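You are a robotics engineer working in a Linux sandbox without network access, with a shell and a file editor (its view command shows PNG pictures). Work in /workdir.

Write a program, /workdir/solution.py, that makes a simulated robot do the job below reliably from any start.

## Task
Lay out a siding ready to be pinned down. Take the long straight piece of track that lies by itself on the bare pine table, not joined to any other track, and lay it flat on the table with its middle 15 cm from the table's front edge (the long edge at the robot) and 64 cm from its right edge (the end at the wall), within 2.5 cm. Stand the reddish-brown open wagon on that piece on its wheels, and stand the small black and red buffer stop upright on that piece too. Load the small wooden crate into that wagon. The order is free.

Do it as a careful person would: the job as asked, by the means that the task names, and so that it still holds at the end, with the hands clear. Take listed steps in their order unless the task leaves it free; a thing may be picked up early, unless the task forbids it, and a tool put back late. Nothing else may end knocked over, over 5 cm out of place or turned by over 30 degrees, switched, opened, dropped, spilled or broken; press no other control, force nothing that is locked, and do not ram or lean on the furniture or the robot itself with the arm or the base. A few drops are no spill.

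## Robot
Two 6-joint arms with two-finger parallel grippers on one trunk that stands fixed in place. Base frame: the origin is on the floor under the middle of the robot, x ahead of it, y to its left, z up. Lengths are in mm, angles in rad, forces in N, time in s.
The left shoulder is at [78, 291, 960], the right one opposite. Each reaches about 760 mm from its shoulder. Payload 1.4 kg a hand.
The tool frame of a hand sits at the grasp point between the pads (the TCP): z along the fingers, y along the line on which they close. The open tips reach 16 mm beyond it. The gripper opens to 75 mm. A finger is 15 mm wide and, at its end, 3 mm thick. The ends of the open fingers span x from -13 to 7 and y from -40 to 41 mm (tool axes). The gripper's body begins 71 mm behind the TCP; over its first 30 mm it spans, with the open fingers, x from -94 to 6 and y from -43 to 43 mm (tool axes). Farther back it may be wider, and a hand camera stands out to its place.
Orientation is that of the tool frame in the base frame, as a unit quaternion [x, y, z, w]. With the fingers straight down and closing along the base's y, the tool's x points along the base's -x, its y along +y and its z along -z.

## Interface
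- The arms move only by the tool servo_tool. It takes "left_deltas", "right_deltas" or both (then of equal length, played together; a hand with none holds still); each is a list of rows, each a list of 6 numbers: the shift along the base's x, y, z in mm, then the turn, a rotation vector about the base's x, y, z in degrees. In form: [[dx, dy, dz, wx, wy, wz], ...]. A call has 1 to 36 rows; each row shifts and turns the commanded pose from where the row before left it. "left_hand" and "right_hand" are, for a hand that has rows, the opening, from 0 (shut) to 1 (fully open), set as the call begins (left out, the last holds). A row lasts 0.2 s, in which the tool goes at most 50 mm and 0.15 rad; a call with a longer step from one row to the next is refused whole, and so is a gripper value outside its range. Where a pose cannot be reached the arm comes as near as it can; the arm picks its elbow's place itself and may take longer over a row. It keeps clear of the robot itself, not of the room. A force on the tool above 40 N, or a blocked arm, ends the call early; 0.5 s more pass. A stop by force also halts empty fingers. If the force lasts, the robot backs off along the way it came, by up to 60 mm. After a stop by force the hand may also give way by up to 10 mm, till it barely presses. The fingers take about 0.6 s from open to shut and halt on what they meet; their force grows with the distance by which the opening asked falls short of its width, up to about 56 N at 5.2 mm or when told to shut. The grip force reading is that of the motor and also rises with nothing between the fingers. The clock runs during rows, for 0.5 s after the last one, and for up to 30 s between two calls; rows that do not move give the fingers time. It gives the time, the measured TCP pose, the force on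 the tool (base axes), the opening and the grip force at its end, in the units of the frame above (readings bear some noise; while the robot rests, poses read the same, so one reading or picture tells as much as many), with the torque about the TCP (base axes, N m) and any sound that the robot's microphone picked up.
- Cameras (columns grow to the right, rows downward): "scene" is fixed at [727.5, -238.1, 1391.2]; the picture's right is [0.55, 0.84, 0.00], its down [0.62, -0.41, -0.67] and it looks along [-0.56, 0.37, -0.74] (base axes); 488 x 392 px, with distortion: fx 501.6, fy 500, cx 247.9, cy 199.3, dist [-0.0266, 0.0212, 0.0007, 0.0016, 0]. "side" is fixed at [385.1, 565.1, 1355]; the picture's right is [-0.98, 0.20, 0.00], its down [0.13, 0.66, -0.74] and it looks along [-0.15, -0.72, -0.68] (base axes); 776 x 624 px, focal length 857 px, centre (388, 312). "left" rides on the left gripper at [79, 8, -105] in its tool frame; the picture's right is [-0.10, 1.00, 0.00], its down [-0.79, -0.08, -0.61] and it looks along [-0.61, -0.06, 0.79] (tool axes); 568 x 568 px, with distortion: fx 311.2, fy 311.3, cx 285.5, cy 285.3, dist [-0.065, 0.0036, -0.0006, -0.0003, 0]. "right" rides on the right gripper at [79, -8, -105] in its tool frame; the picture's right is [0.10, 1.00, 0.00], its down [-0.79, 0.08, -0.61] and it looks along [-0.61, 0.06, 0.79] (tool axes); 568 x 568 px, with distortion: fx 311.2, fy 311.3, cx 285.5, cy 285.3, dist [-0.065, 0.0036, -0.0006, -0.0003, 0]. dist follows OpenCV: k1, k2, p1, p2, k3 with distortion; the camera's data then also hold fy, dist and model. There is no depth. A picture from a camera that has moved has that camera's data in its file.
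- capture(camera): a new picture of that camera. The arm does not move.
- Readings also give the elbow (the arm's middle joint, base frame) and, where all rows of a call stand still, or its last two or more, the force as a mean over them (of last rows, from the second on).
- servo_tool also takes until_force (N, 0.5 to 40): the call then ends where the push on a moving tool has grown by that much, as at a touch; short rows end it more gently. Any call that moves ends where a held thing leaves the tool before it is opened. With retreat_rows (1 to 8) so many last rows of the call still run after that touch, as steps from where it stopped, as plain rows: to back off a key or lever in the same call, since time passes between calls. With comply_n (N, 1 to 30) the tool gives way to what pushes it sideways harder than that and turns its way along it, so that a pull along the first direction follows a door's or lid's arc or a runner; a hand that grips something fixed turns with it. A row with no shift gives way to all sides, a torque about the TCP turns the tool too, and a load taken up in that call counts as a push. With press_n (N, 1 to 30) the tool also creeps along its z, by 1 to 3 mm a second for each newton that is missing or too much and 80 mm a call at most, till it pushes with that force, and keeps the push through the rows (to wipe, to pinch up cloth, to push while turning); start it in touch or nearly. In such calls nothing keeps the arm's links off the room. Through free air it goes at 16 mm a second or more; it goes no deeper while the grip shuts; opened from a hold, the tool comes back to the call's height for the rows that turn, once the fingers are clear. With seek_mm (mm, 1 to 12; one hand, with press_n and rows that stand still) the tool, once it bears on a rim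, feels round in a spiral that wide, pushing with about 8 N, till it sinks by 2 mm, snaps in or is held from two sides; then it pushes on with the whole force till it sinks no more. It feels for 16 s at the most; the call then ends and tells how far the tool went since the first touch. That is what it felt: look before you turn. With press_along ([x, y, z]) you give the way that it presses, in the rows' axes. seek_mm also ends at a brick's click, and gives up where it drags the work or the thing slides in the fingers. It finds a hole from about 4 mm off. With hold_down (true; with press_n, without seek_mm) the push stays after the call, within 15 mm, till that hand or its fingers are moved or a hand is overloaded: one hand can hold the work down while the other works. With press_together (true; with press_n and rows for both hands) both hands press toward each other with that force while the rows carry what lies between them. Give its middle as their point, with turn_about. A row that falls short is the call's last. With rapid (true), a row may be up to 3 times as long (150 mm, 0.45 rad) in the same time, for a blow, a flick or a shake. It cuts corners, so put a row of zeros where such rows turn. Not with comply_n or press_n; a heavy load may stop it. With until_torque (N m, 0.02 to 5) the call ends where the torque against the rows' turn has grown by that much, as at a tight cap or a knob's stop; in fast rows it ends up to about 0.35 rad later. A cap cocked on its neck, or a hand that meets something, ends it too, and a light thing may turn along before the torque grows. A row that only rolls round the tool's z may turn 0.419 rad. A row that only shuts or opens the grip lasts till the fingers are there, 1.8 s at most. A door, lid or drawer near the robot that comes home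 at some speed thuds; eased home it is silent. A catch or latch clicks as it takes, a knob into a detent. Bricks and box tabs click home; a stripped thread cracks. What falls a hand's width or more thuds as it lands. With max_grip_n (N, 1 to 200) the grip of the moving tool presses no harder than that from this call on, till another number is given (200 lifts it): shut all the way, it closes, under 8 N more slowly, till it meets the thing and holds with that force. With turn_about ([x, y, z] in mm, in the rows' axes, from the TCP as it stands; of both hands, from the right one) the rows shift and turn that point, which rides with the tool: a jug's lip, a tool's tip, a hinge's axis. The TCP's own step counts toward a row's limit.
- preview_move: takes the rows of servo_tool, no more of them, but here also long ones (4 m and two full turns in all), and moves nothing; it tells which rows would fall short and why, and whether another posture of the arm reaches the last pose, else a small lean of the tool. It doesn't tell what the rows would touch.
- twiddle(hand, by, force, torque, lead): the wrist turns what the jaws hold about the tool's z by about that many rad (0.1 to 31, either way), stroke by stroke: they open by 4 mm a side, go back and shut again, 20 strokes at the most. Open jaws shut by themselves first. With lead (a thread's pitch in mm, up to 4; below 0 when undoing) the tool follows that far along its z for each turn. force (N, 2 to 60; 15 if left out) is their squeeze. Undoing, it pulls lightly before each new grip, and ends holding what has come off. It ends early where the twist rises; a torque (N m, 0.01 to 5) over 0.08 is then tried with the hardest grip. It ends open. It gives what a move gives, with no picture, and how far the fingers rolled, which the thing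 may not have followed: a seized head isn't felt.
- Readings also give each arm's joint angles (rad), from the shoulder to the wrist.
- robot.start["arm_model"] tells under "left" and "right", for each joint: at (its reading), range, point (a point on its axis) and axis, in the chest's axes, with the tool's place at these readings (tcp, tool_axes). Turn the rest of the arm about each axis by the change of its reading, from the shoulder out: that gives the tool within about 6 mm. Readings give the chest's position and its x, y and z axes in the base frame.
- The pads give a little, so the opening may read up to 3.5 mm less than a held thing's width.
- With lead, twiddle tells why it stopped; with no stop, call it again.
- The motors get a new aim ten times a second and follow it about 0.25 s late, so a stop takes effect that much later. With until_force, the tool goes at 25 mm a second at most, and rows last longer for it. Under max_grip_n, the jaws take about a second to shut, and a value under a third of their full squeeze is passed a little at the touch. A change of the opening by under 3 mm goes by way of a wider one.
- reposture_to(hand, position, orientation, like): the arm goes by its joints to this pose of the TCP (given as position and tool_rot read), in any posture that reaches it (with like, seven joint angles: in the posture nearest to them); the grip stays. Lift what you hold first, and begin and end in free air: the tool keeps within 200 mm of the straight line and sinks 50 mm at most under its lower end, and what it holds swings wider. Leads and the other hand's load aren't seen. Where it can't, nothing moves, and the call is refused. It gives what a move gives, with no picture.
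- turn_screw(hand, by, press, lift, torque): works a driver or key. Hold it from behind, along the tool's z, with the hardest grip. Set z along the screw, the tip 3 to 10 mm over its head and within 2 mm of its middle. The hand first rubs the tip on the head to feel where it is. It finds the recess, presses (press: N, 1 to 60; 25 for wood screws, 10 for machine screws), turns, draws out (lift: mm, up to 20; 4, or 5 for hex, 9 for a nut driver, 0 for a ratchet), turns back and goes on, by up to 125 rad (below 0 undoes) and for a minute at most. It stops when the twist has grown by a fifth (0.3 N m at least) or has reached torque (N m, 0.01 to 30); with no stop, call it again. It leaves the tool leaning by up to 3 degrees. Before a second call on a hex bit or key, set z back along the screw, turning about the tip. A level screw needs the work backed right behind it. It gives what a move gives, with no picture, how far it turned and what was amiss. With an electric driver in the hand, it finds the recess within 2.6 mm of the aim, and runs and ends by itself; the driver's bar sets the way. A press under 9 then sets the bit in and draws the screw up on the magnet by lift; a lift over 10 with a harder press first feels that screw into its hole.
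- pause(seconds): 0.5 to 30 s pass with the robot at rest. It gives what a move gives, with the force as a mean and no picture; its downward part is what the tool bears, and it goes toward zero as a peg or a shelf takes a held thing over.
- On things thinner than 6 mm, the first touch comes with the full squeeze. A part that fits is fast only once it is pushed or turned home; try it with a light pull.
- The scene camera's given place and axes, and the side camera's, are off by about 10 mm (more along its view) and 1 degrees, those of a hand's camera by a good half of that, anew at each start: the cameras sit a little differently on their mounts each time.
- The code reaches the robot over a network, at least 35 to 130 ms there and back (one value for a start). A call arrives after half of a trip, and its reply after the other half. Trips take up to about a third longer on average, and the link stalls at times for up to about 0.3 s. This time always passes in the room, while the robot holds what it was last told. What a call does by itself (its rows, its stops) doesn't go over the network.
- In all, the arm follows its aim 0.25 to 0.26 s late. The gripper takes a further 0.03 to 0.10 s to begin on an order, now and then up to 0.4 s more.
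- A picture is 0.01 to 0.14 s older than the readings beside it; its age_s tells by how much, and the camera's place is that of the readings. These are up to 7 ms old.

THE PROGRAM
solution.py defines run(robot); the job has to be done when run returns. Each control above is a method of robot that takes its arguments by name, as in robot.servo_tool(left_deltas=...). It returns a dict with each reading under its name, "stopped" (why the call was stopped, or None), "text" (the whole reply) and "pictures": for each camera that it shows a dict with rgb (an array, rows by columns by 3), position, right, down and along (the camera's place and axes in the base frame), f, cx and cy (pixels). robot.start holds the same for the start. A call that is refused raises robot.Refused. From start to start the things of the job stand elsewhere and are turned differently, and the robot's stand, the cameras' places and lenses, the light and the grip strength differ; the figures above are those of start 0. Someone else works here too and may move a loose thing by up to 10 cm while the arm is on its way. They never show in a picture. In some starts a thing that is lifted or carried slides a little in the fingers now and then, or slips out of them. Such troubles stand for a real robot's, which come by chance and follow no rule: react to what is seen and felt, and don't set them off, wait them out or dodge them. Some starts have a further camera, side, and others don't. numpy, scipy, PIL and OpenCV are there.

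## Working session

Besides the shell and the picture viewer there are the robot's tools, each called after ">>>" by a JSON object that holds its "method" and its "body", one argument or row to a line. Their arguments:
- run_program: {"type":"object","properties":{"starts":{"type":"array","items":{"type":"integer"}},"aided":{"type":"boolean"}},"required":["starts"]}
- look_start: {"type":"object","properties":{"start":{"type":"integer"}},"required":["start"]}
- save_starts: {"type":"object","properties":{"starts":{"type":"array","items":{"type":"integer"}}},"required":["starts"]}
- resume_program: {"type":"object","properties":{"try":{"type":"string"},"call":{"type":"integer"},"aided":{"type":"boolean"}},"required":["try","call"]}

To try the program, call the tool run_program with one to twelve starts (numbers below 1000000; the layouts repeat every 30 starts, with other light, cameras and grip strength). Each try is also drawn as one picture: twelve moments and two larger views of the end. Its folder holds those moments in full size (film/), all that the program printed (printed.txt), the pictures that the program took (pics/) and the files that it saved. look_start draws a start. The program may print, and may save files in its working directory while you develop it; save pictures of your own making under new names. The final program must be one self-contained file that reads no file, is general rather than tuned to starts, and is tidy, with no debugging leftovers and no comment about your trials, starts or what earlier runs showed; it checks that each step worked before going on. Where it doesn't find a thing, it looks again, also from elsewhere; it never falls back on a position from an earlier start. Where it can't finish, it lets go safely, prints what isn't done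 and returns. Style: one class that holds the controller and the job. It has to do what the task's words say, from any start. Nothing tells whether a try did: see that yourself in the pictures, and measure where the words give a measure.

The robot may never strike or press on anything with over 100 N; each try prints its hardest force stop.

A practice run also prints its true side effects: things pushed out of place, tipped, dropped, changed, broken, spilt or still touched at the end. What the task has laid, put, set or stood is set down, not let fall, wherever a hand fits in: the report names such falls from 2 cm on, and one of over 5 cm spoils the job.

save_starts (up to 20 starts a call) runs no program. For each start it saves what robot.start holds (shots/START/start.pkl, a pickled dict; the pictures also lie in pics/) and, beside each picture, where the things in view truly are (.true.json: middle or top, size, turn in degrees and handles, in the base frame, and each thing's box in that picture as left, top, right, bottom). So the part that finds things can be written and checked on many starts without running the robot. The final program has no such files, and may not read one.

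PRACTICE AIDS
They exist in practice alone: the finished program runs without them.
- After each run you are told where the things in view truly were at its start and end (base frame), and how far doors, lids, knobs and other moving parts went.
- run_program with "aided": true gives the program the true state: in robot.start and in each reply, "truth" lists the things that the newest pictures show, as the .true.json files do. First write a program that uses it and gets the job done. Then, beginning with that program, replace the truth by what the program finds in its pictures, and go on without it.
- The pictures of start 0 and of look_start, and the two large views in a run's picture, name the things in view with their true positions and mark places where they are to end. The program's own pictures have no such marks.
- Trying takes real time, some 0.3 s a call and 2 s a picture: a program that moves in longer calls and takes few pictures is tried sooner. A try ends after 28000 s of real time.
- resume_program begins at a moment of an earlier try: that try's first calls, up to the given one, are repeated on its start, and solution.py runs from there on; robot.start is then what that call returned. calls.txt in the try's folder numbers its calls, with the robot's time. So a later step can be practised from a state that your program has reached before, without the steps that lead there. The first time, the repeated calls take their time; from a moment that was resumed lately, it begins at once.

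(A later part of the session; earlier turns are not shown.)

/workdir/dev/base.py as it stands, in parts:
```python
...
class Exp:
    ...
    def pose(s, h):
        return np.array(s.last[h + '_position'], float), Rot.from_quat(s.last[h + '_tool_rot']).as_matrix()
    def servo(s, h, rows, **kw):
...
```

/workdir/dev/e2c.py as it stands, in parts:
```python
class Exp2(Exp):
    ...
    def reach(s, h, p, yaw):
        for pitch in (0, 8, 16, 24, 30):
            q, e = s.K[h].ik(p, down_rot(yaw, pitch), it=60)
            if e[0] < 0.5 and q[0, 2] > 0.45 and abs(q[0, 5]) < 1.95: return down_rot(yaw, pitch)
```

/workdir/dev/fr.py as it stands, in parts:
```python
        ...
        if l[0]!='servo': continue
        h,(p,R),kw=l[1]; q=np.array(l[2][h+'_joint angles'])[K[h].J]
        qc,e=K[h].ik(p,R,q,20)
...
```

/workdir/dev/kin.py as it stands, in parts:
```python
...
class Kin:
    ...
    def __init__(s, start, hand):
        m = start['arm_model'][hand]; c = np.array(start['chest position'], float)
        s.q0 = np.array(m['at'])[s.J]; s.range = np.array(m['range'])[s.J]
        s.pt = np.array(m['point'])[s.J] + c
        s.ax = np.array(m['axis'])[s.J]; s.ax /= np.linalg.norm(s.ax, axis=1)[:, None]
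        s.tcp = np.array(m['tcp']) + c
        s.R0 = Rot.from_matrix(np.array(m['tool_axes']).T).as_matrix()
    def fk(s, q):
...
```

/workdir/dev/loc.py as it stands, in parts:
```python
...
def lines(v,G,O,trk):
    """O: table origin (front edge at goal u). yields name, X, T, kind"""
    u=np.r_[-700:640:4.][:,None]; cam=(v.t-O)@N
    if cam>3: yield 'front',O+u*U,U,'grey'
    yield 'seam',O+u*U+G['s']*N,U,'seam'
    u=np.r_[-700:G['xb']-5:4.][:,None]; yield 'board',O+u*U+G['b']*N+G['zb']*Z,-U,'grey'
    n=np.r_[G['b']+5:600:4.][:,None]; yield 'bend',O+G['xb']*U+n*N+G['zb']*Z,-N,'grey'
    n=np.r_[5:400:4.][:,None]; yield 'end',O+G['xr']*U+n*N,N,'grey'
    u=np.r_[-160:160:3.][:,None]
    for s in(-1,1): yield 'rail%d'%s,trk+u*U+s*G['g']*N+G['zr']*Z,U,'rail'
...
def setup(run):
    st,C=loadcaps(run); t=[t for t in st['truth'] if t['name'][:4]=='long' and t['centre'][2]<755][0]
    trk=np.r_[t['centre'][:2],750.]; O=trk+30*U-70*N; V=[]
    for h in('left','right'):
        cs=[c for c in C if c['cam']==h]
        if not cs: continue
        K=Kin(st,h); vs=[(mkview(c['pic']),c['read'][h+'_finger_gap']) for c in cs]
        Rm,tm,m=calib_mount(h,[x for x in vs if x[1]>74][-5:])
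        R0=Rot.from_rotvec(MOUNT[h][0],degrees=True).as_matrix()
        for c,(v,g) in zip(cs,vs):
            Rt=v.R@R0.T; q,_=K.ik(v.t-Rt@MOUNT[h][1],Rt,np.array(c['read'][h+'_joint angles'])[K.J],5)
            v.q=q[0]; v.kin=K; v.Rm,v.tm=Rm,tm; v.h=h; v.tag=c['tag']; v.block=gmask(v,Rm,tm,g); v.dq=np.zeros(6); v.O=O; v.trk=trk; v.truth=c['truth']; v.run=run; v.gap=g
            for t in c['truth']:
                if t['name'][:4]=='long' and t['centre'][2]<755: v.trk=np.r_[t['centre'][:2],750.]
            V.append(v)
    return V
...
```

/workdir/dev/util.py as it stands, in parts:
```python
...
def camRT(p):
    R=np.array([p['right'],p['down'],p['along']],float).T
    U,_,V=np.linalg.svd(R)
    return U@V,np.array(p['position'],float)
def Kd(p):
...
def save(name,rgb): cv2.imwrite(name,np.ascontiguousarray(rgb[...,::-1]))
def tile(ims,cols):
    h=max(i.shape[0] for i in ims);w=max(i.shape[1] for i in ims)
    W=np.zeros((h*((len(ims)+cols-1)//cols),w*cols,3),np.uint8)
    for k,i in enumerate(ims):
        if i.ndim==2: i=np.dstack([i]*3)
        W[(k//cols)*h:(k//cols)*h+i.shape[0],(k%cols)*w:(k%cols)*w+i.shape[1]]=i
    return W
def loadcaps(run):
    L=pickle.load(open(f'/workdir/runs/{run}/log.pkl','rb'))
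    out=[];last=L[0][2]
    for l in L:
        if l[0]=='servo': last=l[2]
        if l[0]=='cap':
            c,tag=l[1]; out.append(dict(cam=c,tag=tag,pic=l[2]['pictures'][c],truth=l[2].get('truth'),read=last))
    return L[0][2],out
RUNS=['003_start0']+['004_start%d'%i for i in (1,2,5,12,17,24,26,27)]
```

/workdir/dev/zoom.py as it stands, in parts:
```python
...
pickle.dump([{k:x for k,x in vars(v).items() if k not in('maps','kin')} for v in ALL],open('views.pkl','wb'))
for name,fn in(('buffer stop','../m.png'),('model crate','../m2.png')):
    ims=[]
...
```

View /workdir/m.png

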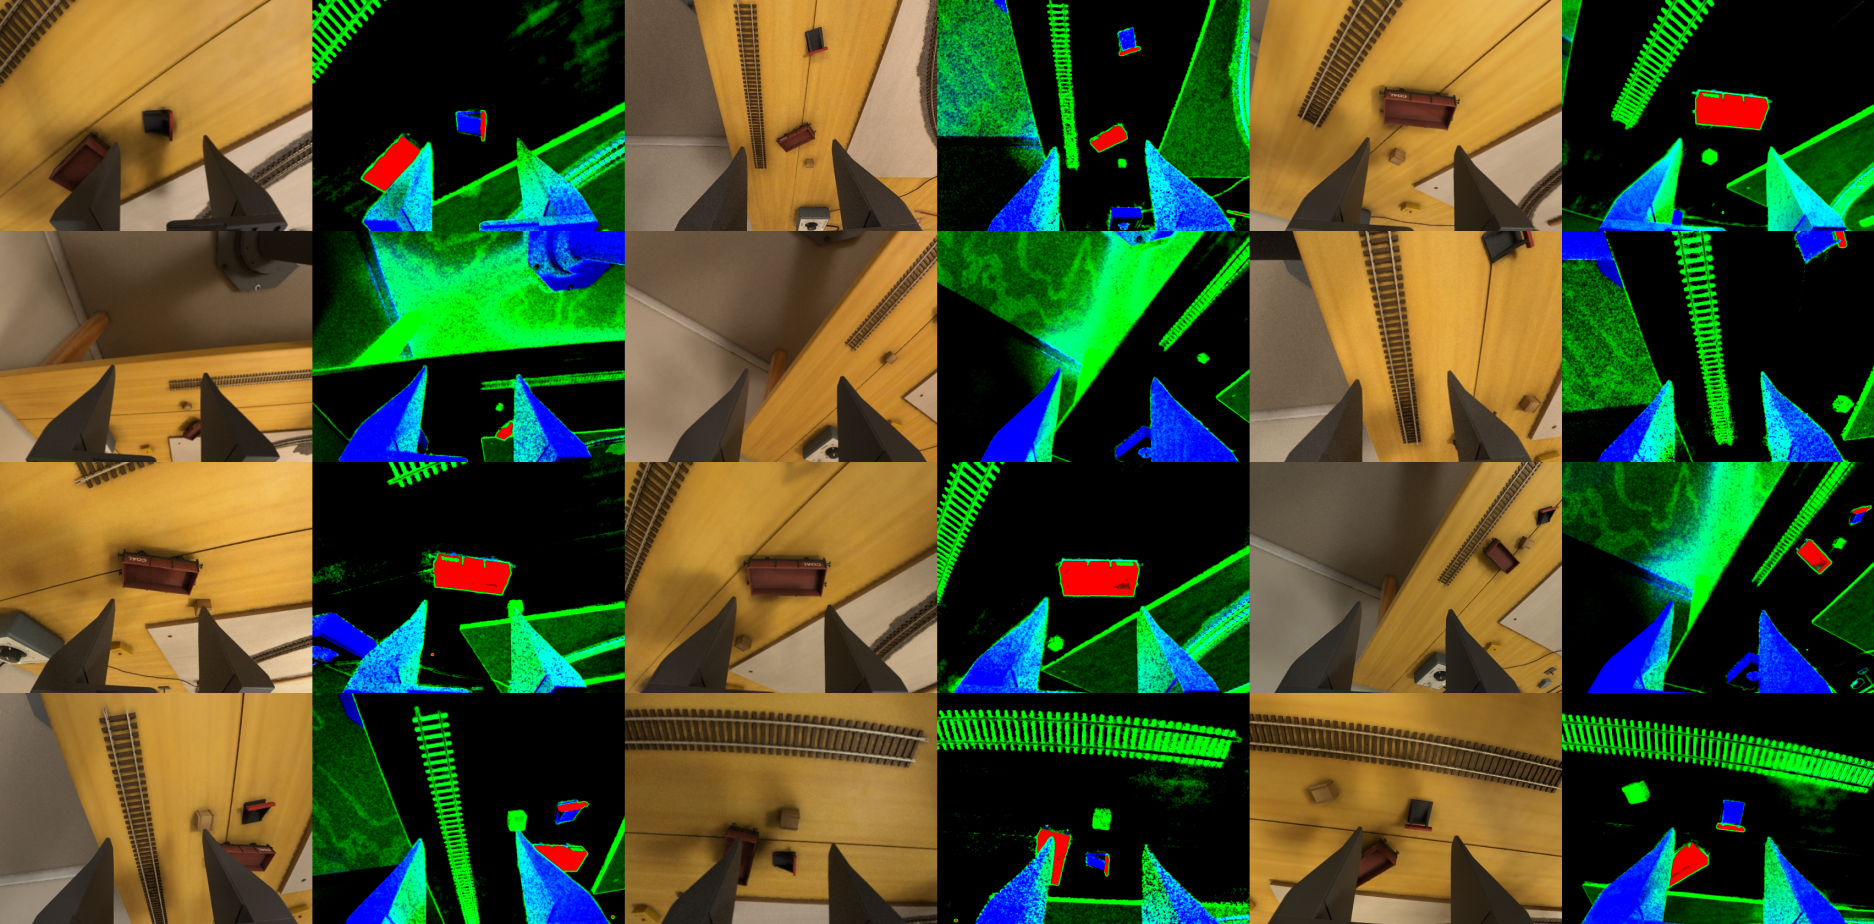

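```bash
cd /workdir/dev; cat > sol.py <<'E'
"""Lay out a siding: track to its place, wagon and buffer stop on it, crate into the wagon.

Lengths are in mm, angles in degrees. Two frames are used throughout:
  table frame: x along the front edge to the right, y from that edge inward, z up from the top;
  hand frame: origin between the fingertips, x the way the camera looks, y along the closing
  line, z up the fingers.
The joint readings are some degrees off, so each picture of a hand camera is first fitted to the
straight lines of the table. That tells where the hand truly is; the things are then measured in
the same picture.
"""
from types import SimpleNamespace as Record

import cv2
import numpy as np
from scipy.spatial.transform import Rotation

GOAL_FROM_FRONT, GOAL_FROM_RIGHT = 150.0, 640.0
TABLE_HEIGHT, BOARD_HEIGHT = 750.0, 10.0
RAIL_HEIGHT, HALF_GAUGE, BED_HEIGHT = 5.0, 8.85, 17.0
FULL_GAP = 75.0
JOINTS = [0, 1, 3, 4, 5, 6]
JOINT_PLAY = np.array([0.1, 0.5, 0.3, 0.25, 0.25, 0.22])
HAND_IN_TOOL = np.array([[-1.0, 0, 0, -1], [0, 1, 0, 0], [0, 0, -1, 16], [0, 0, 0, 1]])
FINGER_TIP = np.array([[-5.7, -0.2, 0.2], [-6.1, 2.3, 0.2], [5.5, -0.15, -0.2], [5.5, 1.6, 0],
                       [-6, 7, 25.9], [-6.2, 0, 26.3], [26.2, 0.35, 22.3]])
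FINGER_ROOT = np.array([[-6, 7, 26], [-6, 0, 26], [26, 0, 22], [-6.5, 25, 63], [-6.5, 25, 78],
                        [-6.5, 0, 78], [65, 0, 56]])
EDGE_CONTRAST = dict(red=0.08, grey=0.07, tan=0.07, dark=0.06, seam=0.04, rail=0.03)
ON_TABLE = np.array([1.0, 1, 0, 0, 0, 1])


class Trouble(Exception):
    """A step did not work."""


# ---------------------------------------------------------------- geometry

def turn(axis, degrees):
    """The 4x4 rotation about coordinate axis 0, 1 or 2."""
    i, j = (axis + 1) % 3, (axis + 2) % 3
    matrix = np.eye(4)
    matrix[i, i] = matrix[j, j] = np.cos(np.radians(degrees))
    matrix[j, i] = np.sin(np.radians(degrees))
    matrix[i, j] = -matrix[j, i]
    return matrix


def shift(x=0.0, y=0.0, z=0.0):
    matrix = np.eye(4)
    matrix[:3, 3] = x, y, z
    return matrix


def frame(pose):
    """The 4x4 frame of a pose (x, y, z, roll, pitch, yaw)."""
    return shift(*pose[:3]) @ turn(1, pose[4]) @ turn(0, pose[3]) @ turn(2, pose[5])


def pose_of(matrix):
    yaw, roll, pitch = Rotation.from_matrix(matrix[:3, :3]).as_euler("zxy", degrees=True)
    return np.r_[matrix[:3, 3], roll, pitch, yaw]


def hand_frame(x, y, z, heading=0.0, lean=0.0):
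    """A hand with its tips at x, y, z that looks along the heading and leans back from it."""
    return shift(x, y, z) @ turn(2, heading) @ turn(1, -lean)


def carry(matrix, points):
    return points @ np.swapaxes(matrix[..., :3, :3], -1, -2) + matrix[..., None, :3, 3]


def difference(a, b):
    """The shift and the rotation vector that lead from frames b to frames a."""
    spin = Rotation.from_matrix(a[..., :3, :3] @ np.swapaxes(b[..., :3, :3], -1, -2))
    return np.concatenate([a[..., :3, 3] - b[..., :3, 3], spin.as_rotvec(degrees=True)], -1)


def box(x0, x1, y0, y1, z0, z1):
    return np.array([[x, y, z] for x in (x0, x1) for y in (y0, y1) for z in (z0, z1)], float)


def wrap(angle, period=360.0):
    return (angle + period / 2) % period - period / 2


def ramp(value, zero, one):
    return np.clip((value - zero) / (one - zero), 0, 1)


def finger(points, gap, side):
    return (points + [0, gap / 2, 0]) * [1, side, 1]


def adjust(blocks, residuals, scale):
    """Robust Gauss-Newton in place. A block is (values, their prior means, their prior spreads)."""
    free = [(values, i, np.broadcast_to(mean, values.shape)[i], spread[i])
            for values, mean, spread in blocks for i in np.flatnonzero(spread)]
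    for _ in range(3):
        error, slopes = residuals(), []
        for values, i, _, spread in free:
            values[i] += 1e-3 * spread
            slopes.append((residuals() - error) / 1e-3)
            values[i] -= 1e-3 * spread
        slopes = np.array(slopes)
        weighted = slopes * 0.25 / (1 + (error / scale) ** 2)
        pull = [(values[i] - mean) / spread for values, i, mean, spread in free]
        steps = np.linalg.solve(weighted @ slopes.T + np.eye(len(free)), weighted @ error + pull)
        for (values, i, _, spread), step in zip(free, steps):
            values[i] -= step * spread


# ---------------------------------------------------------------- kinematics

def make_arm(start, name):
    model, chest = start["arm_model"][name], np.array(start["chest position"], float)
    axes = np.array(model["axis"])[JOINTS]
    axes /= np.linalg.norm(axes, axis=1)[:, None]
    points = np.array(model["point"])[JOINTS] + chest
    twists = np.zeros((6, 4, 4))
    twists[:, :3, :3] = np.cross(np.eye(3), axes[:, None])
    twists[:, :3, 3] = np.cross(points, axes)
    tool = shift(*(model["tcp"] + chest))
    tool[:3, :3] = Rotation.from_matrix(np.array(model["tool_axes"]).T).as_matrix()
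    picture = start["pictures"][name]
    camera = shift(*picture["position"])
    camera[:3, :3] = Rotation.from_matrix(
        np.array([picture[axis] for axis in ("right", "down", "along")]).T).as_matrix()
    return Record(name=name, axes=axes, points=points, twists=twists, rest=tool @ HAND_IN_TOOL,
                  home=np.degrees(model["at"])[JOINTS], limits=np.degrees(model["range"])[JOINTS],
                  mount=np.linalg.inv(read_hand(start, name)) @ camera, mount_error=np.zeros(6),
                  offset=np.zeros(6), slack=np.zeros(6), side=np.zeros(6), looked_from=None,
                  joints=None, gap=FULL_GAP, load=None, parked=False)


def read_hand(reply, name):
    tool = shift(*reply[name + "_position"])
    tool[:3, :3] = Rotation.from_quat(reply[name + "_tool_rot"]).as_matrix()
    return tool @ HAND_IN_TOOL


def forward(arm, joints):
    """The hand's frames (base frame) for rows of joint angles, and the frames of the links."""
    angle = np.radians(joints - arm.home)[..., None, None]
    steps = np.eye(4) + np.sin(angle) * arm.twists + (1 - np.cos(angle)) * (arm.twists @ arm.twists)
    for i in range(1, 6):
        steps[..., i, :, :] = steps[..., i - 1, :, :] @ steps[..., i, :, :]
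    return steps[..., 5, :, :] @ arm.rest, steps


def inverse(arm, goals, seed, rounds=25):
    """Joint angles for a stack of hand frames (base frame), and by how much they miss them."""
    joints = np.broadcast_to(seed, (len(goals), 6)).copy()
    weight = np.array([1, 1, 1, 3.5, 3.5, 3.5])
    for _ in range(rounds):
        hands, links = forward(arm, joints)
        error = difference(goals, hands) * weight
        axes = np.einsum("njab,jb->nja", links[..., :3, :3], arm.axes)
        points = np.einsum("njab,jb->nja", links[..., :3, :3], arm.points) + links[..., :3, 3]
        slopes = np.dstack([np.radians(np.cross(axes, hands[:, None, :3, 3] - points)), axes])
        slopes *= weight
        step = np.linalg.solve(slopes @ slopes.transpose(0, 2, 1) + 0.03 * np.eye(6),
                               slopes @ error[..., None])[..., 0]
        step /= np.maximum(1, np.abs(step).max(1) / 20)[:, None]
        joints = np.clip(joints + step, arm.limits[:, 0], arm.limits[:, 1])
        joints[:, 2] = np.maximum(joints[:, 2], 17)
    return joints, np.linalg.norm(error, axis=1)


# ---------------------------------------------------------------- pictures

def project(view, points):
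    """Pixels of points given in the camera's frame."""
    depth = np.maximum(points[..., 2], 1.0)
    x, y = points[..., 0] / depth, points[..., 1] / depth
    r2 = np.minimum(x * x + y * y, 3.0)
    k1, k2, p1, p2, k3 = view.dist
    gain, near = 1 + r2 * (k1 + r2 * (k2 + r2 * k3)), r2 < 3
    return np.stack([x * gain + near * (2 * p1 * x * y + p2 * (r2 + 2 * x * x)),
                     y * gain + near * (2 * p2 * x * y + p1 * (r2 + 2 * y * y))],
                    -1) * view.focal + view.centre


def sample(image, pixels, outside=0.0):
    """The image at a two-dimensional array of pixels."""
    return cv2.remap(image, np.clip(pixels, -1e4, 1e4).astype(np.float32), None, cv2.INTER_LINEAR,
                     borderMode=cv2.BORDER_CONSTANT, borderValue=outside)


def fill(image, points, value=1):
    hull = cv2.convexHull(np.rint(np.clip(points, -5e3, 5e3) * 16).astype(np.int32))
    cv2.fillConvexPoly(image, hull, value, shift=4)


def grow(mask, radius):
    return cv2.dilate(mask, cv2.getStructuringElement(cv2.MORPH_ELLIPSE, (2 * radius + 1,) * 2))


def colour_maps(rgb):
    """Maps to find edges in and maps of colour classes, all relative to the pine in the picture."""
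    smooth = cv2.GaussianBlur(rgb.astype(np.float32), (0, 0), 0.7) + 5
    red, grey = np.log(smooth[..., 0] / smooth[..., 1]), np.log(smooth[..., 2] / smooth[..., 1])
    pine = (grey < min(-0.55, np.percentile(grey, 5) + 0.4)) & (red > 0.05) & (smooth[..., 0] > 45)
    if pine.sum() < 500:
        raise Trouble("the table is not in the picture")
    red, grey = red - np.median(red[pine]), grey - np.median(grey[pine])
    light = smooth / np.median(smooth[..., 0][pine])
    tan, level = grey + 2.5 * red, light[..., 0]
    edges = dict(red=red, grey=grey, tan=tan, dark=-level, seam=-np.log(smooth[..., 1]),
                 rail=np.ascontiguousarray(light[..., 2]))
    classes = dict(red=ramp(tan, 0.9, 1.3) * ramp(red, 0.1, 0.25),
                   dark=ramp(grey, 0.3, 0.55) * ramp(level, 0.6, 0.4) * ramp(red, 0.2, 0.05),
                   tan=ramp(tan, 0.12, 0.32) * ramp(tan, 1.3, 1.0) * ramp(red, -0.2, -0.1)
                   * ramp(level, 0.12, 0.2),
                   filled=ramp(np.maximum(tan, grey), 0.12, 0.32))
    return edges, classes


def probe(view, to_camera, a, b, kind, radius, hidden):
    """Look for the edge a-b up to radius pixels beside its expected place.

    A step has its high side on the right of a-b, seen from the camera. Gives the points of a-b
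    that were found, their pixels and the normals there, or None.
    """
    points = a + np.linspace(0, 1, 400)[:, None] * (b - a)
    seen = carry(to_camera, points)
    pixels = project(view, seen)
    inside = (seen[:, 2] > 20) & (pixels > 4).all(1) & (pixels < view.size - 5).all(1)
    points, pixels = points[inside], pixels[inside]
    if len(points) < 3:
        return None
    along = np.gradient(pixels, axis=0)
    pace = np.linalg.norm(along, axis=1) + 1e-9
    length = np.cumsum(pace)
    if length[-1] < 2.5:
        return None
    inset = min(2, length[-1] / 3)
    stations = np.linspace(inset, length[-1] - inset, max(3, int(length[-1] / 3)))
    chosen = np.searchsorted(length, stations)
    points, pixels, along = points[chosen], pixels[chosen], (along / pace[:, None])[chosen]
    normal = along[:, ::-1] * [1, -1]
    offsets = np.arange(-radius - 3, radius + 3.01, 0.5)
    grid = pixels[:, None] + normal[:, None] * offsets[:, None]
    profile = sum(sample(view.edges[kind], grid + along[:, None] * k, np.nan) for k in (-1, 0, 1)) / 3
    if kind in ("seam", "rail"):
        response = profile[:, 6:-6] - (profile[:, :-12] + profile[:, 12:]) / 2
        strength = profile[:, 6:-6] - np.maximum(profile[:, :-12], profile[:, 12:])
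    else:
        response = strength = profile[:, 4:-8] - profile[:, 8:-4]
    offsets, rows = offsets[6:-6], np.arange(len(points))
    blind = np.isnan(response) | (sample(hidden, grid[:, 6:-6]) > 0)
    response, strength = np.where(blind, 0, response), np.where(blind, 0, strength)
    middle = np.zeros(len(rows))
    if radius > 3:
        ends, share = np.arange(0, len(offsets), 2), np.linspace(0, 1, len(rows))
        paths = np.rint(ends[:, None, None] * (1 - share) + ends[:, None] * share).astype(int)
        paths = paths.reshape(-1, len(rows))
        votes = cv2.blur(ramp(strength, 0, 3 * EDGE_CONTRAST[kind]).astype(np.float32), (3, 1))
        far = (offsets[paths[:, 0]] ** 2 + offsets[paths[:, -1]] ** 2) / radius ** 2
        middle = offsets[paths[(votes[rows, paths].sum(1) * (1 - 0.1 * far)).argmax()]]
    away = np.abs(offsets - middle[:, None]) / 3
    peak = np.clip((response * np.exp(-away ** 2 / 2) * (away <= 1)).argmax(1), 1, len(offsets) - 2)
    for _ in range(2):
        uphill = np.argmax([response[rows, peak + k] for k in (-1, 0, 1)], axis=0) - 1
        peak = np.clip(peak + uphill, 1, len(offsets) - 2)
    before, top, after = (response[rows, peak + k] for k in (-1, 0, 1))
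    good = ((strength[rows, peak] > EDGE_CONTRAST[kind]) & (top >= np.maximum(before, after))
            & ~blind[rows, peak - 1] & ~blind[rows, peak + 1])
    if good.sum() < max(2, 0.35 * (~blind[rows, peak]).sum()):
        return None
    found = offsets[peak] + 0.25 * (after - before) / np.maximum(2 * top - before - after, 1e-6)
    return points[good], (pixels + normal * found[:, None])[good], normal[good]


def outline(view, to_camera, corners):
    """The edges of a convex part that bound it in the picture, as pairs of corner numbers."""
    pixels = project(view, carry(to_camera, corners))
    hull = cv2.convexHull(pixels.astype(np.float32), returnPoints=False)[:, 0]
    return list(zip(hull, np.roll(hull, -1)))


# ---------------------------------------------------------------- the things

def make_body(name, lines=(), parts=(), **more):
    """Lines are (from, to, kind of edge); parts are (corners of a convex piece, its colour)."""
    lines = [(np.array(a, float), np.array(b, float), kind) for a, b, kind in lines]
    return Record(name=name, lines=lines, parts=parts, pose=np.zeros(6), held=False, known=False,
                  **more)


def make_things():
    """Each has its origin under its middle. A grip is (x, tip height, heading, width, cost)."""
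    rails = [((-160, y, RAIL_HEIGHT), (160, y, RAIL_HEIGHT), "rail") for y in (-HALF_GAUGE, HALF_GAUGE)]
    track = make_body(
        "track", rails, [(box(-167, 167, -15, 15, 0, 2), "filled")], size=(172.5, 15, RAIL_HEIGHT),
        period=180, force=30,
        grips=[(x, 0, heading, 30, abs(x) / 8) for x in (-25, 0, 25) for heading in (0, 180)])
    wagon = make_body(
        "wagon", (), [(box(-34.5, 34.5, -15.5, 15.5, 14, 28), "red")], size=(41, 16.5, 28),
        period=180, force=15,
        grips=[(x, 12, heading, 33, abs(x) / 5) for x in (-14, 0, 14) for heading in (0, 180)])
    stand = np.r_[box(-12, 14, -11.5, 11.5, 0, 2), box(-11, -11, -9.5, 9.5, 16, 16)[::2]]
    stop = make_body(
        "buffer stop", (), [(stand, "dark"), (box(-14, -11, -15, 15, 12, 17), "red")],
        size=(14, 15, 17), period=360, force=12,
        grips=[(-12.5, 7, heading, 30, 0) for heading in (0, 180)])
    crate = make_body(
        "crate", (), [(box(-9, 9, -9, 9, 0, 16), "tan")], size=(9, 9, 16), period=90, force=12,
        grips=[(0, 7, heading, 18, 0) for heading in (0, 90, 180, 270)])
    return track, wagon, stop, crate


def bounds(thing):
    length, width, height = thing.size
    return box(-length, length, -width, width, 0, height)


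def distance(points, thing):
    """How far points are from the box of a thing; below zero inside it."""
    local = carry(np.linalg.inv(frame(thing.pose)), points)
    beyond = np.concatenate([np.abs(local[..., :2]), local[..., 2:]], -1) - thing.size
    return np.linalg.norm(np.maximum(beyond, 0), axis=-1) + np.minimum(beyond.max(-1), 0)


def relative(thing, other):
    """The pose of a thing in the frame of another."""
    return pose_of(np.linalg.inv(frame(other.pose)) @ frame(thing.pose))


class Siding:
    """The controller and the job."""

    def __init__(self, robot):
        self.robot = robot
        self.arms = self.left, self.right = [make_arm(robot.start, side) for side in ("left", "right")]
        self.things = self.track, self.wagon, self.stop, self.crate = make_things()
        self.table = np.array([0.0, 0.0])
        self.front = make_body("front edge", [((-500, 0, 0), (900, 0, 0), "grey")])
        self.seam = make_body("plank seam", [((-500, 0, 0), (900, 0, 0), "seam")])
        self.board = make_body("board edge", [((-8, 0, 0), (-900, 0, 0), "grey")])
        self.board_end = make_body("board end", [((0, 300, 0), (0, 8, 0), "grey")])
        self.right_edge = make_body("right edge", [((0, 10, 0), (0, 400, 0), "grey")])
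        self.marks = [self.front, self.seam, self.board, self.board_end, self.right_edge]
        self.read(robot.start)

    # ------------------------------------------------------------ where the hands are

    def read(self, reply):
        for arm in self.arms:
            rough = np.degrees(reply[arm.name + "_joint angles"])[JOINTS]
            arm.joints = inverse(arm, read_hand(reply, arm.name)[None], rough, 4)[0][0]
            arm.gap = reply[arm.name + "_finger_gap"]

    def table_frame(self):
        """The table in the base frame, from its turn and the distance of its front edge."""
        return turn(2, self.table[0]) @ shift(0, self.table[1], TABLE_HEIGHT)

    def hand(self, arm, view=None):
        """The hand's true frame on the table, now or when a picture was taken."""
        state = view or arm
        joints = state.joints + arm.offset + state.slack
        return np.linalg.inv(self.table_frame()) @ forward(arm, joints)[0]

    def aim_view(self, view):
        view.from_hand = np.linalg.inv(view.arm.mount) @ frame(view.arm.mount_error)
        view.from_table = view.from_hand @ np.linalg.inv(self.hand(view.arm, view))
        view.eye = np.linalg.inv(view.from_table)[:3, 3]

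    @staticmethod
    def to_camera(view, body):
        return (view.from_hand if body.held else view.from_table) @ frame(body.pose)

    # ------------------------------------------------------------ fitting pictures

    def take(self, arm, picture=None):
        picture = picture or self.robot.capture(camera=arm.name)["pictures"][arm.name]
        edges, classes = colour_maps(picture["rgb"])
        view = Record(arm=arm, joints=arm.joints, slack=arm.slack.copy(), gap=arm.gap, edges=edges,
                      classes=classes, size=np.array(picture["rgb"].shape[1::-1]), seen=[],
                      focal=np.array([picture["f"], picture.get("fy", picture["f"])]),
                      centre=np.array([picture["cx"], picture["cy"]]),
                      dist=picture.get("dist", [0.0] * 5))
        self.mask_hand(view)
        return view

    def mask_hand(self, view):
        """Mark what the gripper and its load hide."""
        self.aim_view(view)
        mask = np.zeros(view.size[::-1], np.uint8)
        rim = project(view, carry(view.from_hand, np.array([[-8, -70, 73], [-8, 70, 73]])))
        fill(mask, np.r_[rim, rim + [0, 1000]])
        for side in (-1, 1):
            for piece in (FINGER_TIP, FINGER_ROOT):
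                fill(mask, project(view, carry(view.from_hand, finger(piece, view.gap, side))))
        view.gripper = grow(mask, 4)
        if view.arm.load:
            self.paint(view, mask, view.arm.load, 3)
        view.hidden = grow(mask, 4)

    def paint(self, view, mask, thing, margin):
        """Fill in the box of a thing, cut into slices since the lens bends long edges."""
        length, width, height = np.add(thing.size, margin)
        cuts = np.linspace(-length, length, 2 + int(length / 30))
        for x0, x1 in zip(cuts, cuts[1:]):
            corners = carry(self.to_camera(view, thing), box(x0, x1, -width, width, 0, height))
            if corners[:, 2].min() > 10:
                fill(mask, project(view, corners))

    def measure(self, view, bodies, radius):
        """The edges of these bodies in a picture, as (view, body, points, pixels, normals)."""
        self.aim_view(view)
        result = []
        for body in bodies:
            if body is self.front and view.eye[1] < 3:
                continue
            to_camera, edges = self.to_camera(view, body), list(body.lines)
            if not edges:
                edges = [(corners[i], corners[j], kind) for corners, kind in body.parts
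                         for i, j in outline(view, to_camera, corners)]
            hidden = np.zeros_like(view.hidden)
            if not body.held:
                hidden |= view.hidden
                for thing in self.things:
                    above = thing.size[2] + thing.pose[2] > body.pose[2] + 6
                    covers = body in self.marks or (body is self.track and above)
                    if thing.known and not thing.held and covers:
                        self.paint(view, hidden, thing, 4)
            found = [probe(view, to_camera, a, b, kind, radius,
                           view.gripper if body.held and body in self.things and kind != "red" else hidden)
                     for a, b, kind in edges]
            found = [edge for edge in found if edge and len(edge[0]) > 10 * (body in self.marks)]
            if found:
                result.append((view, body, *map(np.concatenate, zip(*found))))
        return result

    def fit(self, work, blocks, radii):
        """Adjust the blocks till the bodies lie on their edges. Work is a list of (view, bodies)."""
        def residuals():
            for view, _ in work:
                self.aim_view(view)
            return np.concatenate([np.zeros(0)] + [
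                ((project(view, carry(self.to_camera(view, body), points)) - pixels) * normals).sum(1)
                for view, body, points, pixels, normals in edges])

        for radius in radii:
            edges = [edge for view, bodies in work for edge in self.measure(view, bodies, radius)]
            adjust(blocks, residuals, max(0.5, radius / 5))
        errors = np.split(np.abs(residuals()), np.cumsum([len(edge[2]) for edge in edges]))
        return [(edge[1], int((error < 1).sum())) for edge, error in zip(edges, errors)]

    def calibrate(self, arm, views):
        """Find how the camera sits on its mount from the fingertips in its pictures."""
        view, tips = views[0], []
        for side in (-1, 1):
            corners = finger(FINGER_TIP, view.gap, side)
            lines = [(corners[i], corners[j], "dark")
                     for i, j in outline(view, view.from_hand, corners) if min(i, j) < 4]
            tips.append(make_body("finger", lines))
            tips[-1].held = True
        a, b = (np.array([line[k] for tip in tips for line in tip.lines]) for k in (0, 1))
        points = np.concatenate([a + share * (b - a) for share in np.linspace(0.05, 0.95, 8)])
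        along = np.tile(project(view, carry(view.from_hand, b))
                        - project(view, carry(view.from_hand, a)), (8, 1))
        normal = along[:, ::-1] * [2, -2] / np.linalg.norm(along, axis=1)[:, None]
        shifts = np.mgrid[-13:14, -13:14, -13:14].reshape(3, -1).T
        pixels = project(view, carry(view.from_hand, points) + shifts[:, None])
        dark = sum(np.clip(each.edges["dark"], -0.6, 0) for each in views) / len(views)
        contrast = np.clip(sample(dark, pixels - normal) - sample(dark, pixels + normal), -0.1, 0.25)
        best = shifts[(contrast.mean(1) - 2e-5 * (shifts ** 2).sum(1)).argmax()]
        arm.mount_error[:] = np.r_[best, 0, 0, 0]
        self.fit([(each, tips) for each in views],
                 [(arm.mount_error, 0, np.array([4, 4, 4, 0.5, 0.5, 0.5]))], (3, 2, 2))
        for each in views:
            self.mask_hand(each)

    # ------------------------------------------------------------ finding things

    def top_view(self, view, image, xs, ys, z=0.0):
        """A map of a picture on a level grid of the table, and where the camera sees that grid."""
        points = np.dstack([*np.meshgrid(xs, ys), np.full((len(ys), len(xs)), z)])
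        pixels = project(view, carry(view.from_table, points))
        return sample(image, pixels), sample(view.hidden, pixels, 1) == 0

    def evidence(self, view, thing, xs, ys):
        """For each part of a thing, how much the table looks like it there (-1 to 1, 0 unseen)."""
        maps = []
        for _, kind in thing.parts:
            image, valid = self.top_view(view, view.classes[kind], xs, ys)
            grid = np.dstack([*np.meshgrid(xs, ys), np.zeros(image.shape)])
            if kind == "filled":
                image = np.minimum(1.6 * cv2.blur(image, (5, 3)), 1)
            if kind in ("tan", "filled"):
                valid &= self.bare(grid, 3)
            if kind == "tan" and self.track.known and not self.track.held:
                image = np.where(distance(grid, self.track) < 3, np.minimum(image, 0.5), image)
            maps.append(((2 * image - 1) * valid).astype(np.float32))
        return maps, valid

    def bare(self, points, margin):
        """Whether points are over the bare table, at least margin from its edge and the board."""
        x, y = points[..., 0], points[..., 1]
        return (y > margin) & ((y < self.board.pose[1] - margin) | (x > self.board.pose[0] + margin))

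    def match(self, view, thing, pose, reach, turns):
        """The best place of a thing within reach of a pose, how sure it is and how much shows."""
        grain = 2.0 if thing is self.track else 1.0
        eye, shapes = view.eye, []
        for angle in turns:
            parts = [carry(frame(pose + [0, 0, 0, 0, 0, angle]), part) for part, _ in thing.parts]
            shapes.append([eye[:2] + (p[:, :2] - eye[:2]) * eye[2] / (eye[2] - p[:, 2:]) for p in parts])
        corners = np.concatenate([part for shape in shapes for part in shape])
        low, room = corners.min(0) - 6 * grain, int(reach / grain)
        size = np.ceil((corners.max(0) - low) / grain).astype(int) + 7
        xs, ys = (low[i] + grain * np.arange(-room, size[i] + room) for i in (0, 1))
        maps, valid = self.evidence(view, thing, xs, ys)
        away = (np.mgrid[-room:room + 1, -room:room + 1] ** 2).sum(0) * grain / max(room, 1) / reach
        best = None
        for angle, shape in zip(turns, shapes):
            labels = np.zeros(size[::-1], np.uint8)
            for number, part in enumerate(shape):
                fill(labels, (part - low) / grain, number + 1)
            masks = [labels == number + 1 for number in range(len(shape))]
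            ring = (grow(labels, 4) > 0) & (labels == 0)
            score = sum(cv2.matchTemplate(
                image, (mask / max(mask.sum(), 1) - 0.5 * ring / ring.sum()).astype(np.float32),
                cv2.TM_CCORR) for image, mask in zip(maps, masks)) - 0.02 * away - 1e-5 * abs(angle)
            if best is None or score.max() > best[0]:
                best = score.max(), angle, np.unravel_index(score.argmax(), score.shape), masks, ring
        _, angle, (row, column), masks, ring = best
        window = np.s_[row:row + size[1], column:column + size[0]]
        valid = valid[window]
        shown = min((mask & valid).sum() / max(mask.sum(), 1) for mask in masks)
        inside = min(image[window][mask].sum() / max((mask & valid).sum(), 1)
                     for image, mask in zip(maps, masks))
        around = max(image[window][ring].sum() / max((ring & valid).sum(), 1) for image in maps)
        step = np.array([column - room, row - room]) * grain * (1 - (pose[2] + thing.size[2] / 2) / eye[2])
        return Record(pose=pose + [*step, 0, 0, 0, angle], sure=(inside - around) / 2, shown=shown)

    def hunt(self, view, thing):
        """The best match of a thing anywhere on the bare table within the arms' reach."""
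        xs, ys = np.arange(-200, self.board.pose[0] + 200, 3.0), np.arange(0, self.board.pose[1] + 30, 3.0)
        maps, _ = self.evidence(view, thing, xs, ys)
        width = {"track": 9, "wagon": 9}.get(thing.name, 5)
        score = cv2.blur(maps[0], (width, width)) - 0.5 * cv2.blur(maps[0], (3 * width, 3 * width))
        if thing is self.stop:
            score = np.minimum(score + 0.5, cv2.dilate(maps[1], np.ones((11, 11)))) - 0.5
        if thing is self.track:
            score = cv2.blur(score, (61, 7))
        hits = []
        for _ in range(4):
            row, column = np.unravel_index(score.argmax(), score.shape)
            if score[row, column] < -0.1:
                break
            cv2.circle(score, (int(column), int(row)), 12, -1.0, -1)
            spot = np.array([xs[column], ys[row]])
            spot += (view.eye[:2] - spot) * thing.size[2] / 2 / view.eye[2]
            pose = np.r_[spot, 0, 0, 0, 0]
            if thing is self.track:
                hit = self.match(view, thing, pose, 130, np.arange(-45, 46, 3))
            else:
                hit = self.match(view, thing, pose, 20, np.arange(0, thing.period, 15))
            hits.append(self.follow(view, thing, hit.pose))
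            if hits[-1].sure > 0.7:
                break
        hits = [hit for hit in hits if hit.shown > 0.55 and self.bare(hit.pose, 5)]
        return max(hits, key=lambda hit: hit.sure, default=None)

    def follow(self, view, thing, pose):
        """The match of a thing near a pose, at the height of what bears it there."""
        pose = pose.copy()
        if thing is self.track:
            return self.match(view, thing, pose, 16, np.arange(-3, 3.1, 0.75))
        on_track = self.track.known and not self.track.held and distance(pose[None, :3], self.track)[0] < 1
        if not self.loaded(thing, pose):
            pose[2] = RAIL_HEIGHT * on_track
        return self.match(view, thing, pose, 14, np.arange(-12, 13, 6 if thing is self.crate else 3))

    def loaded(self, thing, pose):
        return (thing is self.crate and self.wagon.known and not self.wagon.held
                and pose[2] > BED_HEIGHT - 5 and distance(pose[None, :3], self.wagon)[0] < 0)

    def spot(self, view, thing):
        """Look for a thing in a picture, first where it was. Tells whether it was seen."""
        near = self.follow(view, thing, thing.pose) if thing.known else None
        hit = near if near and near.sure > 0.45 and near.shown > 0.3 else None
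        if thing is self.crate and not hit and self.wagon in view.seen:
            bed = self.match(view, thing, self.wagon.pose + [0, 0, BED_HEIGHT, 0, 0, 0], 28, [0, 22, 45, 68])
            hit = bed if bed.sure > 0.45 and bed.shown > 0.5 and self.loaded(thing, bed.pose) else None
        if not hit or hit.sure < 0.6:
            far = self.hunt(view, thing)
            if far and far.sure > (hit.sure + 0.15 if hit else 0.6 if thing.known else 0.5):
                hit = far
        if hit:
            thing.pose[:], thing.known = hit.pose, True
        elif near and near.shown > 0.75:
            thing.known = False
        return bool(hit)

    def look(self, arm):
        """Take a picture; update where the hand, its load and all things in view are."""
        view = self.take(arm)
        same = 0 if arm.looked_from is None else np.exp(-np.abs(arm.joints - arm.looked_from).max() / 20)
        blocks = [(view.slack, same * arm.slack, np.full(6, 0.8 - 0.6 * same)),
                  (arm.offset, arm.offset.copy(), np.full(6, 0.25 * (1 - same)))]
        marks = [mark for mark in self.marks if mark.known]
        if arm.load:
            spread = np.array([4, 0.7, 3, 1, 5, 1.0])
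            self.fit([(view, [arm.load])], [(arm.load.pose, arm.load.pose.copy(), spread)], (14, 6, 3, 3))
            self.mask_hand(view)
        self.fit([(view, marks)], blocks, (36 - 20 * same, 10, 4))
        for thing in self.things:
            if not thing.held and self.spot(view, thing):
                view.seen.append(thing)
        sharp = [thing for thing in view.seen if not self.loaded(thing, thing.pose)]
        blocks += [(thing.pose, thing.pose.copy(), ON_TABLE * [3, 3, 0, 0, 0, 1 if thing is self.track else 6])
                   for thing in sharp]
        view.support = self.fit([(view, marks + sharp)], blocks, (5, 3, 3))
        arm.slack, arm.looked_from = view.slack.copy(), arm.joints
        return view

    # ------------------------------------------------------------ finding the table

    def front_edge_in(self, view):
        """The line behind which the pine begins, as (strength, turn, distance) in the base frame."""
        self.table[:] = 0
        self.aim_view(view)
        xs, ys = np.arange(0, 900, 4.0), np.arange(-600, 600, 4.0)
        filled, valid = self.top_view(view, view.classes["filled"], xs, ys)
        pine = cv2.GaussianBlur(1 - filled, (0, 0), 1.5)
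        valid = grow((~valid).astype(np.uint8), 5) == 0
        points = np.dstack(np.meshgrid(xs, ys))[valid]
        slope = np.dstack(np.gradient(pine)[::-1])[valid]
        lines = []
        for angle in np.arange(-170, -9, 1.0):
            normal = turn(2, angle)[:2, 1]
            bins = ((points @ normal + 1200) / 4).astype(int)
            rise = np.convolve(np.bincount(bins, slope @ normal, 600), [1, 2, 1], "same")
            score = rise - 0.03 * np.cumsum(np.bincount(bins, pine[valid] > 0.8, 600))
            lines.append((score.max(), angle, score.argmax() * 4 - 1198))
        return max(lines)

    def strongest(self, views, kind, axis, xs, ys, sign=1, z=0.0):
        """Where along one table axis the pictures show the clearest straight edge across it."""
        votes = 0
        for view in views:
            image, valid = self.top_view(view, view.edges[kind], xs, ys, z)
            valid = grow((~valid).astype(np.uint8), 4) == 0
            before, after = np.roll(image, 3, 1 - axis), np.roll(image, -3, 1 - axis)
            step = image - np.maximum(before, after) if kind == "seam" else sign * (after - before)
            votes = votes + (ramp(step, EDGE_CONTRAST[kind], 4 * EDGE_CONTRAST[kind]) * valid).sum(axis)
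        votes = np.convolve(votes[4:-4], np.hanning(9) / 4, "same")
        return (xs, ys)[axis][4 + votes.argmax()], votes.max()

    def fit_table(self, views, radii):
        """Fit the table's lines and the offsets of the joints to all these pictures at once."""
        marks = [mark for mark in self.marks if mark.known]
        blocks = [(self.table, self.table.copy(), np.array([3.0, 30.0]))]
        blocks += [(arm.offset, 0, np.full(6, 2.0)) for arm in self.arms]
        blocks += [(view.slack, 0, np.full(6, 0.5)) for view in views]
        for mark in marks[1:]:
            across = 0 if mark in (self.board_end, self.right_edge) else 1
            blocks.append((mark.pose, mark.pose.copy(), 30 * np.eye(6)[across]))
        support = self.fit([(view, marks) for view in views], blocks, radii)
        if self.board_end.known:
            self.board.pose[0], self.board_end.pose[1] = self.board_end.pose[0], self.board.pose[1]
        return {mark.name: sum(count for body, count in support if body is mark) for mark in marks}

    def chart(self, views):
        """Find the lines of the table one after the other; each sharpens the search for the next."""
        self.front.known = True
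        self.fit_table(views, (45, 15))
        near = np.arange(-100, 400, 2.0)
        y, _ = self.strongest(views, "grey", 1, near, np.arange(190, 420, 3.0), 1, BOARD_HEIGHT)
        self.board.pose[:3], self.board.known = (400, y, BOARD_HEIGHT), True
        self.fit_table(views, (35, 12, 5))
        y, votes = self.strongest(views, "seam", 1, near, np.arange(115, self.board.pose[1] - 25, 1.0))
        self.seam.pose[1], self.seam.known = y, votes > 25
        self.fit_table(views, (15, 5, 3))
        behind = np.arange(10, 150, 2.0) + self.board.pose[1]
        x, votes = self.strongest(views, "grey", 0, np.arange(200, 700, 3.0), behind, -1, BOARD_HEIGHT)
        self.board_end.pose[:3], self.board_end.known = (x, self.board.pose[1], BOARD_HEIGHT), votes > 15
        x, votes = self.strongest(views, "grey", 0, np.arange(700, 1300, 4.0), np.arange(10, 400, 3.0))
        self.right_edge.pose[0], self.right_edge.known = x, votes > 15
        return self.fit_table(views, (12, 4, 3, 3))
E
cat > tv.py <<'E'
# offline test of the perception on recorded experiments
import sys,pickle,time
from sol import *
from util import save,tile,RUNS
np.set_printoptions(suppress=True,linewidth=200,precision=1)
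def overlay(S,view,rgb):
    im=rgb.copy(); im[view.hidden>0]=im[view.hidden>0]//4*3
    S.aim_view(view)
    def seg(T,a,b,col):
        P=carry(T,a+np.linspace(0,1,60)[:,None]*(b-a)); P=P[P[:,2]>25]
        if len(P)>1: cv2.polylines(im,[np.int32(np.clip(project(view,P),-2e3,2e3)*16)],False,col,1,cv2.LINE_AA,4)
    for body in S.marks+list(S.things):
        if not body.known: continue
        T=S.to_camera(view,body); col=(0,255,255) if body in S.marks else (0,255,0) if body in view.seen else (255,0,255) if body.held else (255,255,255)
        for a,b,k in body.lines: seg(T,a,b,col)
        for c,k in body.parts:
            if body is S.track:
                seg(T,c[0],c[2],col); seg(T,c[4],c[6],col); continue
            if carry(T,c)[:,2].min()>10:
                for i,j in outline(view,T,c): seg(T,c[i],c[j],col)
    return im
def load(run):
    L=pickle.load(open(f'/workdir/runs/{run}/log.pkl','rb')); st=L[0][2]; last=st; C=[]
    for l in L:
        if l[0]=='servo': last=l[2]
        if l[0]=='cap' and l[1][0] in('left','right'): C.append((l[1][0],l[1][1],last,l[2]))
    return st,C
def boot(run):
    st,C=load(run); R=Record(start=st); S=Siding(R)
    v0=[S.take(a,st['pictures'][a.name]) for a in S.arms]
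    ls=[S.front_edge_in(v) for v in v0]; S.table[:]=ls[0][1:]
    views=[];rg=[]
    for h,tag,read,rep in C:
        if read[h+'_position'][2]>890 and read[h+'_finger_gap']>74:
            S.read(read); views.append(S.take(getattr(S,h),rep['pictures'][h])); rg.append(rep['pictures'][h]['rgb'])
    views+=v0; rg+=[st['pictures'][a.name]['rgb'] for a in S.arms]
    for a in S.arms: S.calibrate(a,[v for v in views if v.arm is a])
    t=time.time(); sup=S.chart(views)
    tr=[t for t in st['truth'] if t['name'][:4]=='long' and t['centre'][2]<755][0]['centre']
    print(run,np.round(ls,0).tolist(),S.table,'true d %.0f'%((tr[0]+tr[1])*.7071-70),'seam %.1f board %.1f end %.0f right %.0f (true %.0f)'%(S.seam.pose[1],S.board.pose[1],S.board_end.pose[0],S.right_edge.pose[0],(tr[0]-tr[1])*.7071+670),list(sup.values()),'%.1fs'%(time.time()-t),S.left.mount_error)
    return S,st,C,views,rg
if __name__=='__main__':
    for run in RUNS:
        S,st,C,views,rg=boot(run)
        if run==RUNS[2]: save('../m.png',tile([overlay(S,v,r) for v,r in zip(views,rg)][:6],3))
E
sed -i 's/^class Trouble(Exception):/class Trouble(Exception):/' sol.py
python3 - <<'E'
import re
s=open('/workdir/dev/sol.py').read()
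s=s.replace('from types import SimpleNamespace as Record\n','').replace('''class Trouble(Exception):
    """A step did not work."""
''','''class Trouble(Exception):
    """A step did not work."""


class Record:
    """Named values."""

    def __init__(self, **values):
        self.__dict__.update(values)
''').replace('"""\n\nimport cv2','"""\nimport cv2')
open('/workdir/dev/sol.py','w').write(s)
E
python3 tv.py
```

```text
003_start0 [[123.0, -49.0, 194.0], [75.0, -51.0, 242.0]] [-53.2 147.2] true d 190 seam 166.8 board 272.3 end 355 right 869 (true 890) [221, 371, 334, 21, 35] 1.5s [ 2.8  1.1 -1.3 -0.1  0.   0.1]
004_start1 [[169.0, -47.0, 210.0], [95.0, -45.0, 202.0]] [-46.9 196.8] true d 190 seam 163.7 board 271.6 end 507 right 994 (true 990) [207, 575, 304, 90, 62] 2.0s [ 4.1  4.8 -0.2 -0.   0.  -0.1]
004_start2 [[88.0, -45.0, 198.0], [78.0, -47.0, 182.0]] [-44.4 196. ] true d 190 seam 159.0 board 266.3 end 509 right 986 (true 990) [213, 644, 309, 78, 75] 2.0s [0. 0. 0. 0. 0. 0.]
004_start5 [[131.0, -43.0, 138.0], [76.0, -47.0, 174.0]] [-47.2 150.6] true d 140 seam 162.1 board 271.4 end 453 right 934 (true 939) [236, 595, 296, 72, 67] 1.9s [-2.4 -0.4 -1.9  0.  -0.  -0. ]
004_start12 [[205.0, -44.0, 182.0], [72.0, -47.0, 186.0]] [-44.9 192.1] true d 190 seam 161.3 board 268.1 end 407 right 884 (true 890) [212, 578, 348, 70, 70] 1.9s [-3.4  3.1 -0.4  0.  -0.   0. ]
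004_start17 [[159.0, -43.0, 130.0], [69.0, -38.0, 50.0]] [-45.3 139.9] true d 140 seam 163.1 board 271.8 end 453 right 938 (true 939) [233, 582, 256, 117, 70] 1.8s [ 1.7 -5.5  0.6 -0.  -0.   0. ]
004_start24 [[188.0, -48.0, 142.0], [66.0, -43.0, 110.0]] [-44.6 146.6] true d 140 seam 161.5 board 270.3 end 510 right 979 (true 990) [233, 588, 313, 85, 74] 2.2s [-1.5  0.2  0.2  0.  -0.   0.1]
004_start26 [[115.0, -43.0, 110.0], [71.0, -45.0, 146.0]] [-44.7 145.7] true d 140 seam 159.6 board 266.4 end 451 right 927 (true 939) [237, 659, 327, 120, 70] 2.0s [-1.9 -0.4  4.3 -0.2 -0.   0. ]
004_start27 [[51.0, -47.0, 230.0], [135.0, -47.0, 154.0]] [-46.  216.3] true d 140 seam 134.0 board 189.5 end 387 right 857 (true 890) [194, 332, 66, 76] 1.7s [ 1.9  1.3 -1.3 -0.1 -0.1 -0.1]
```

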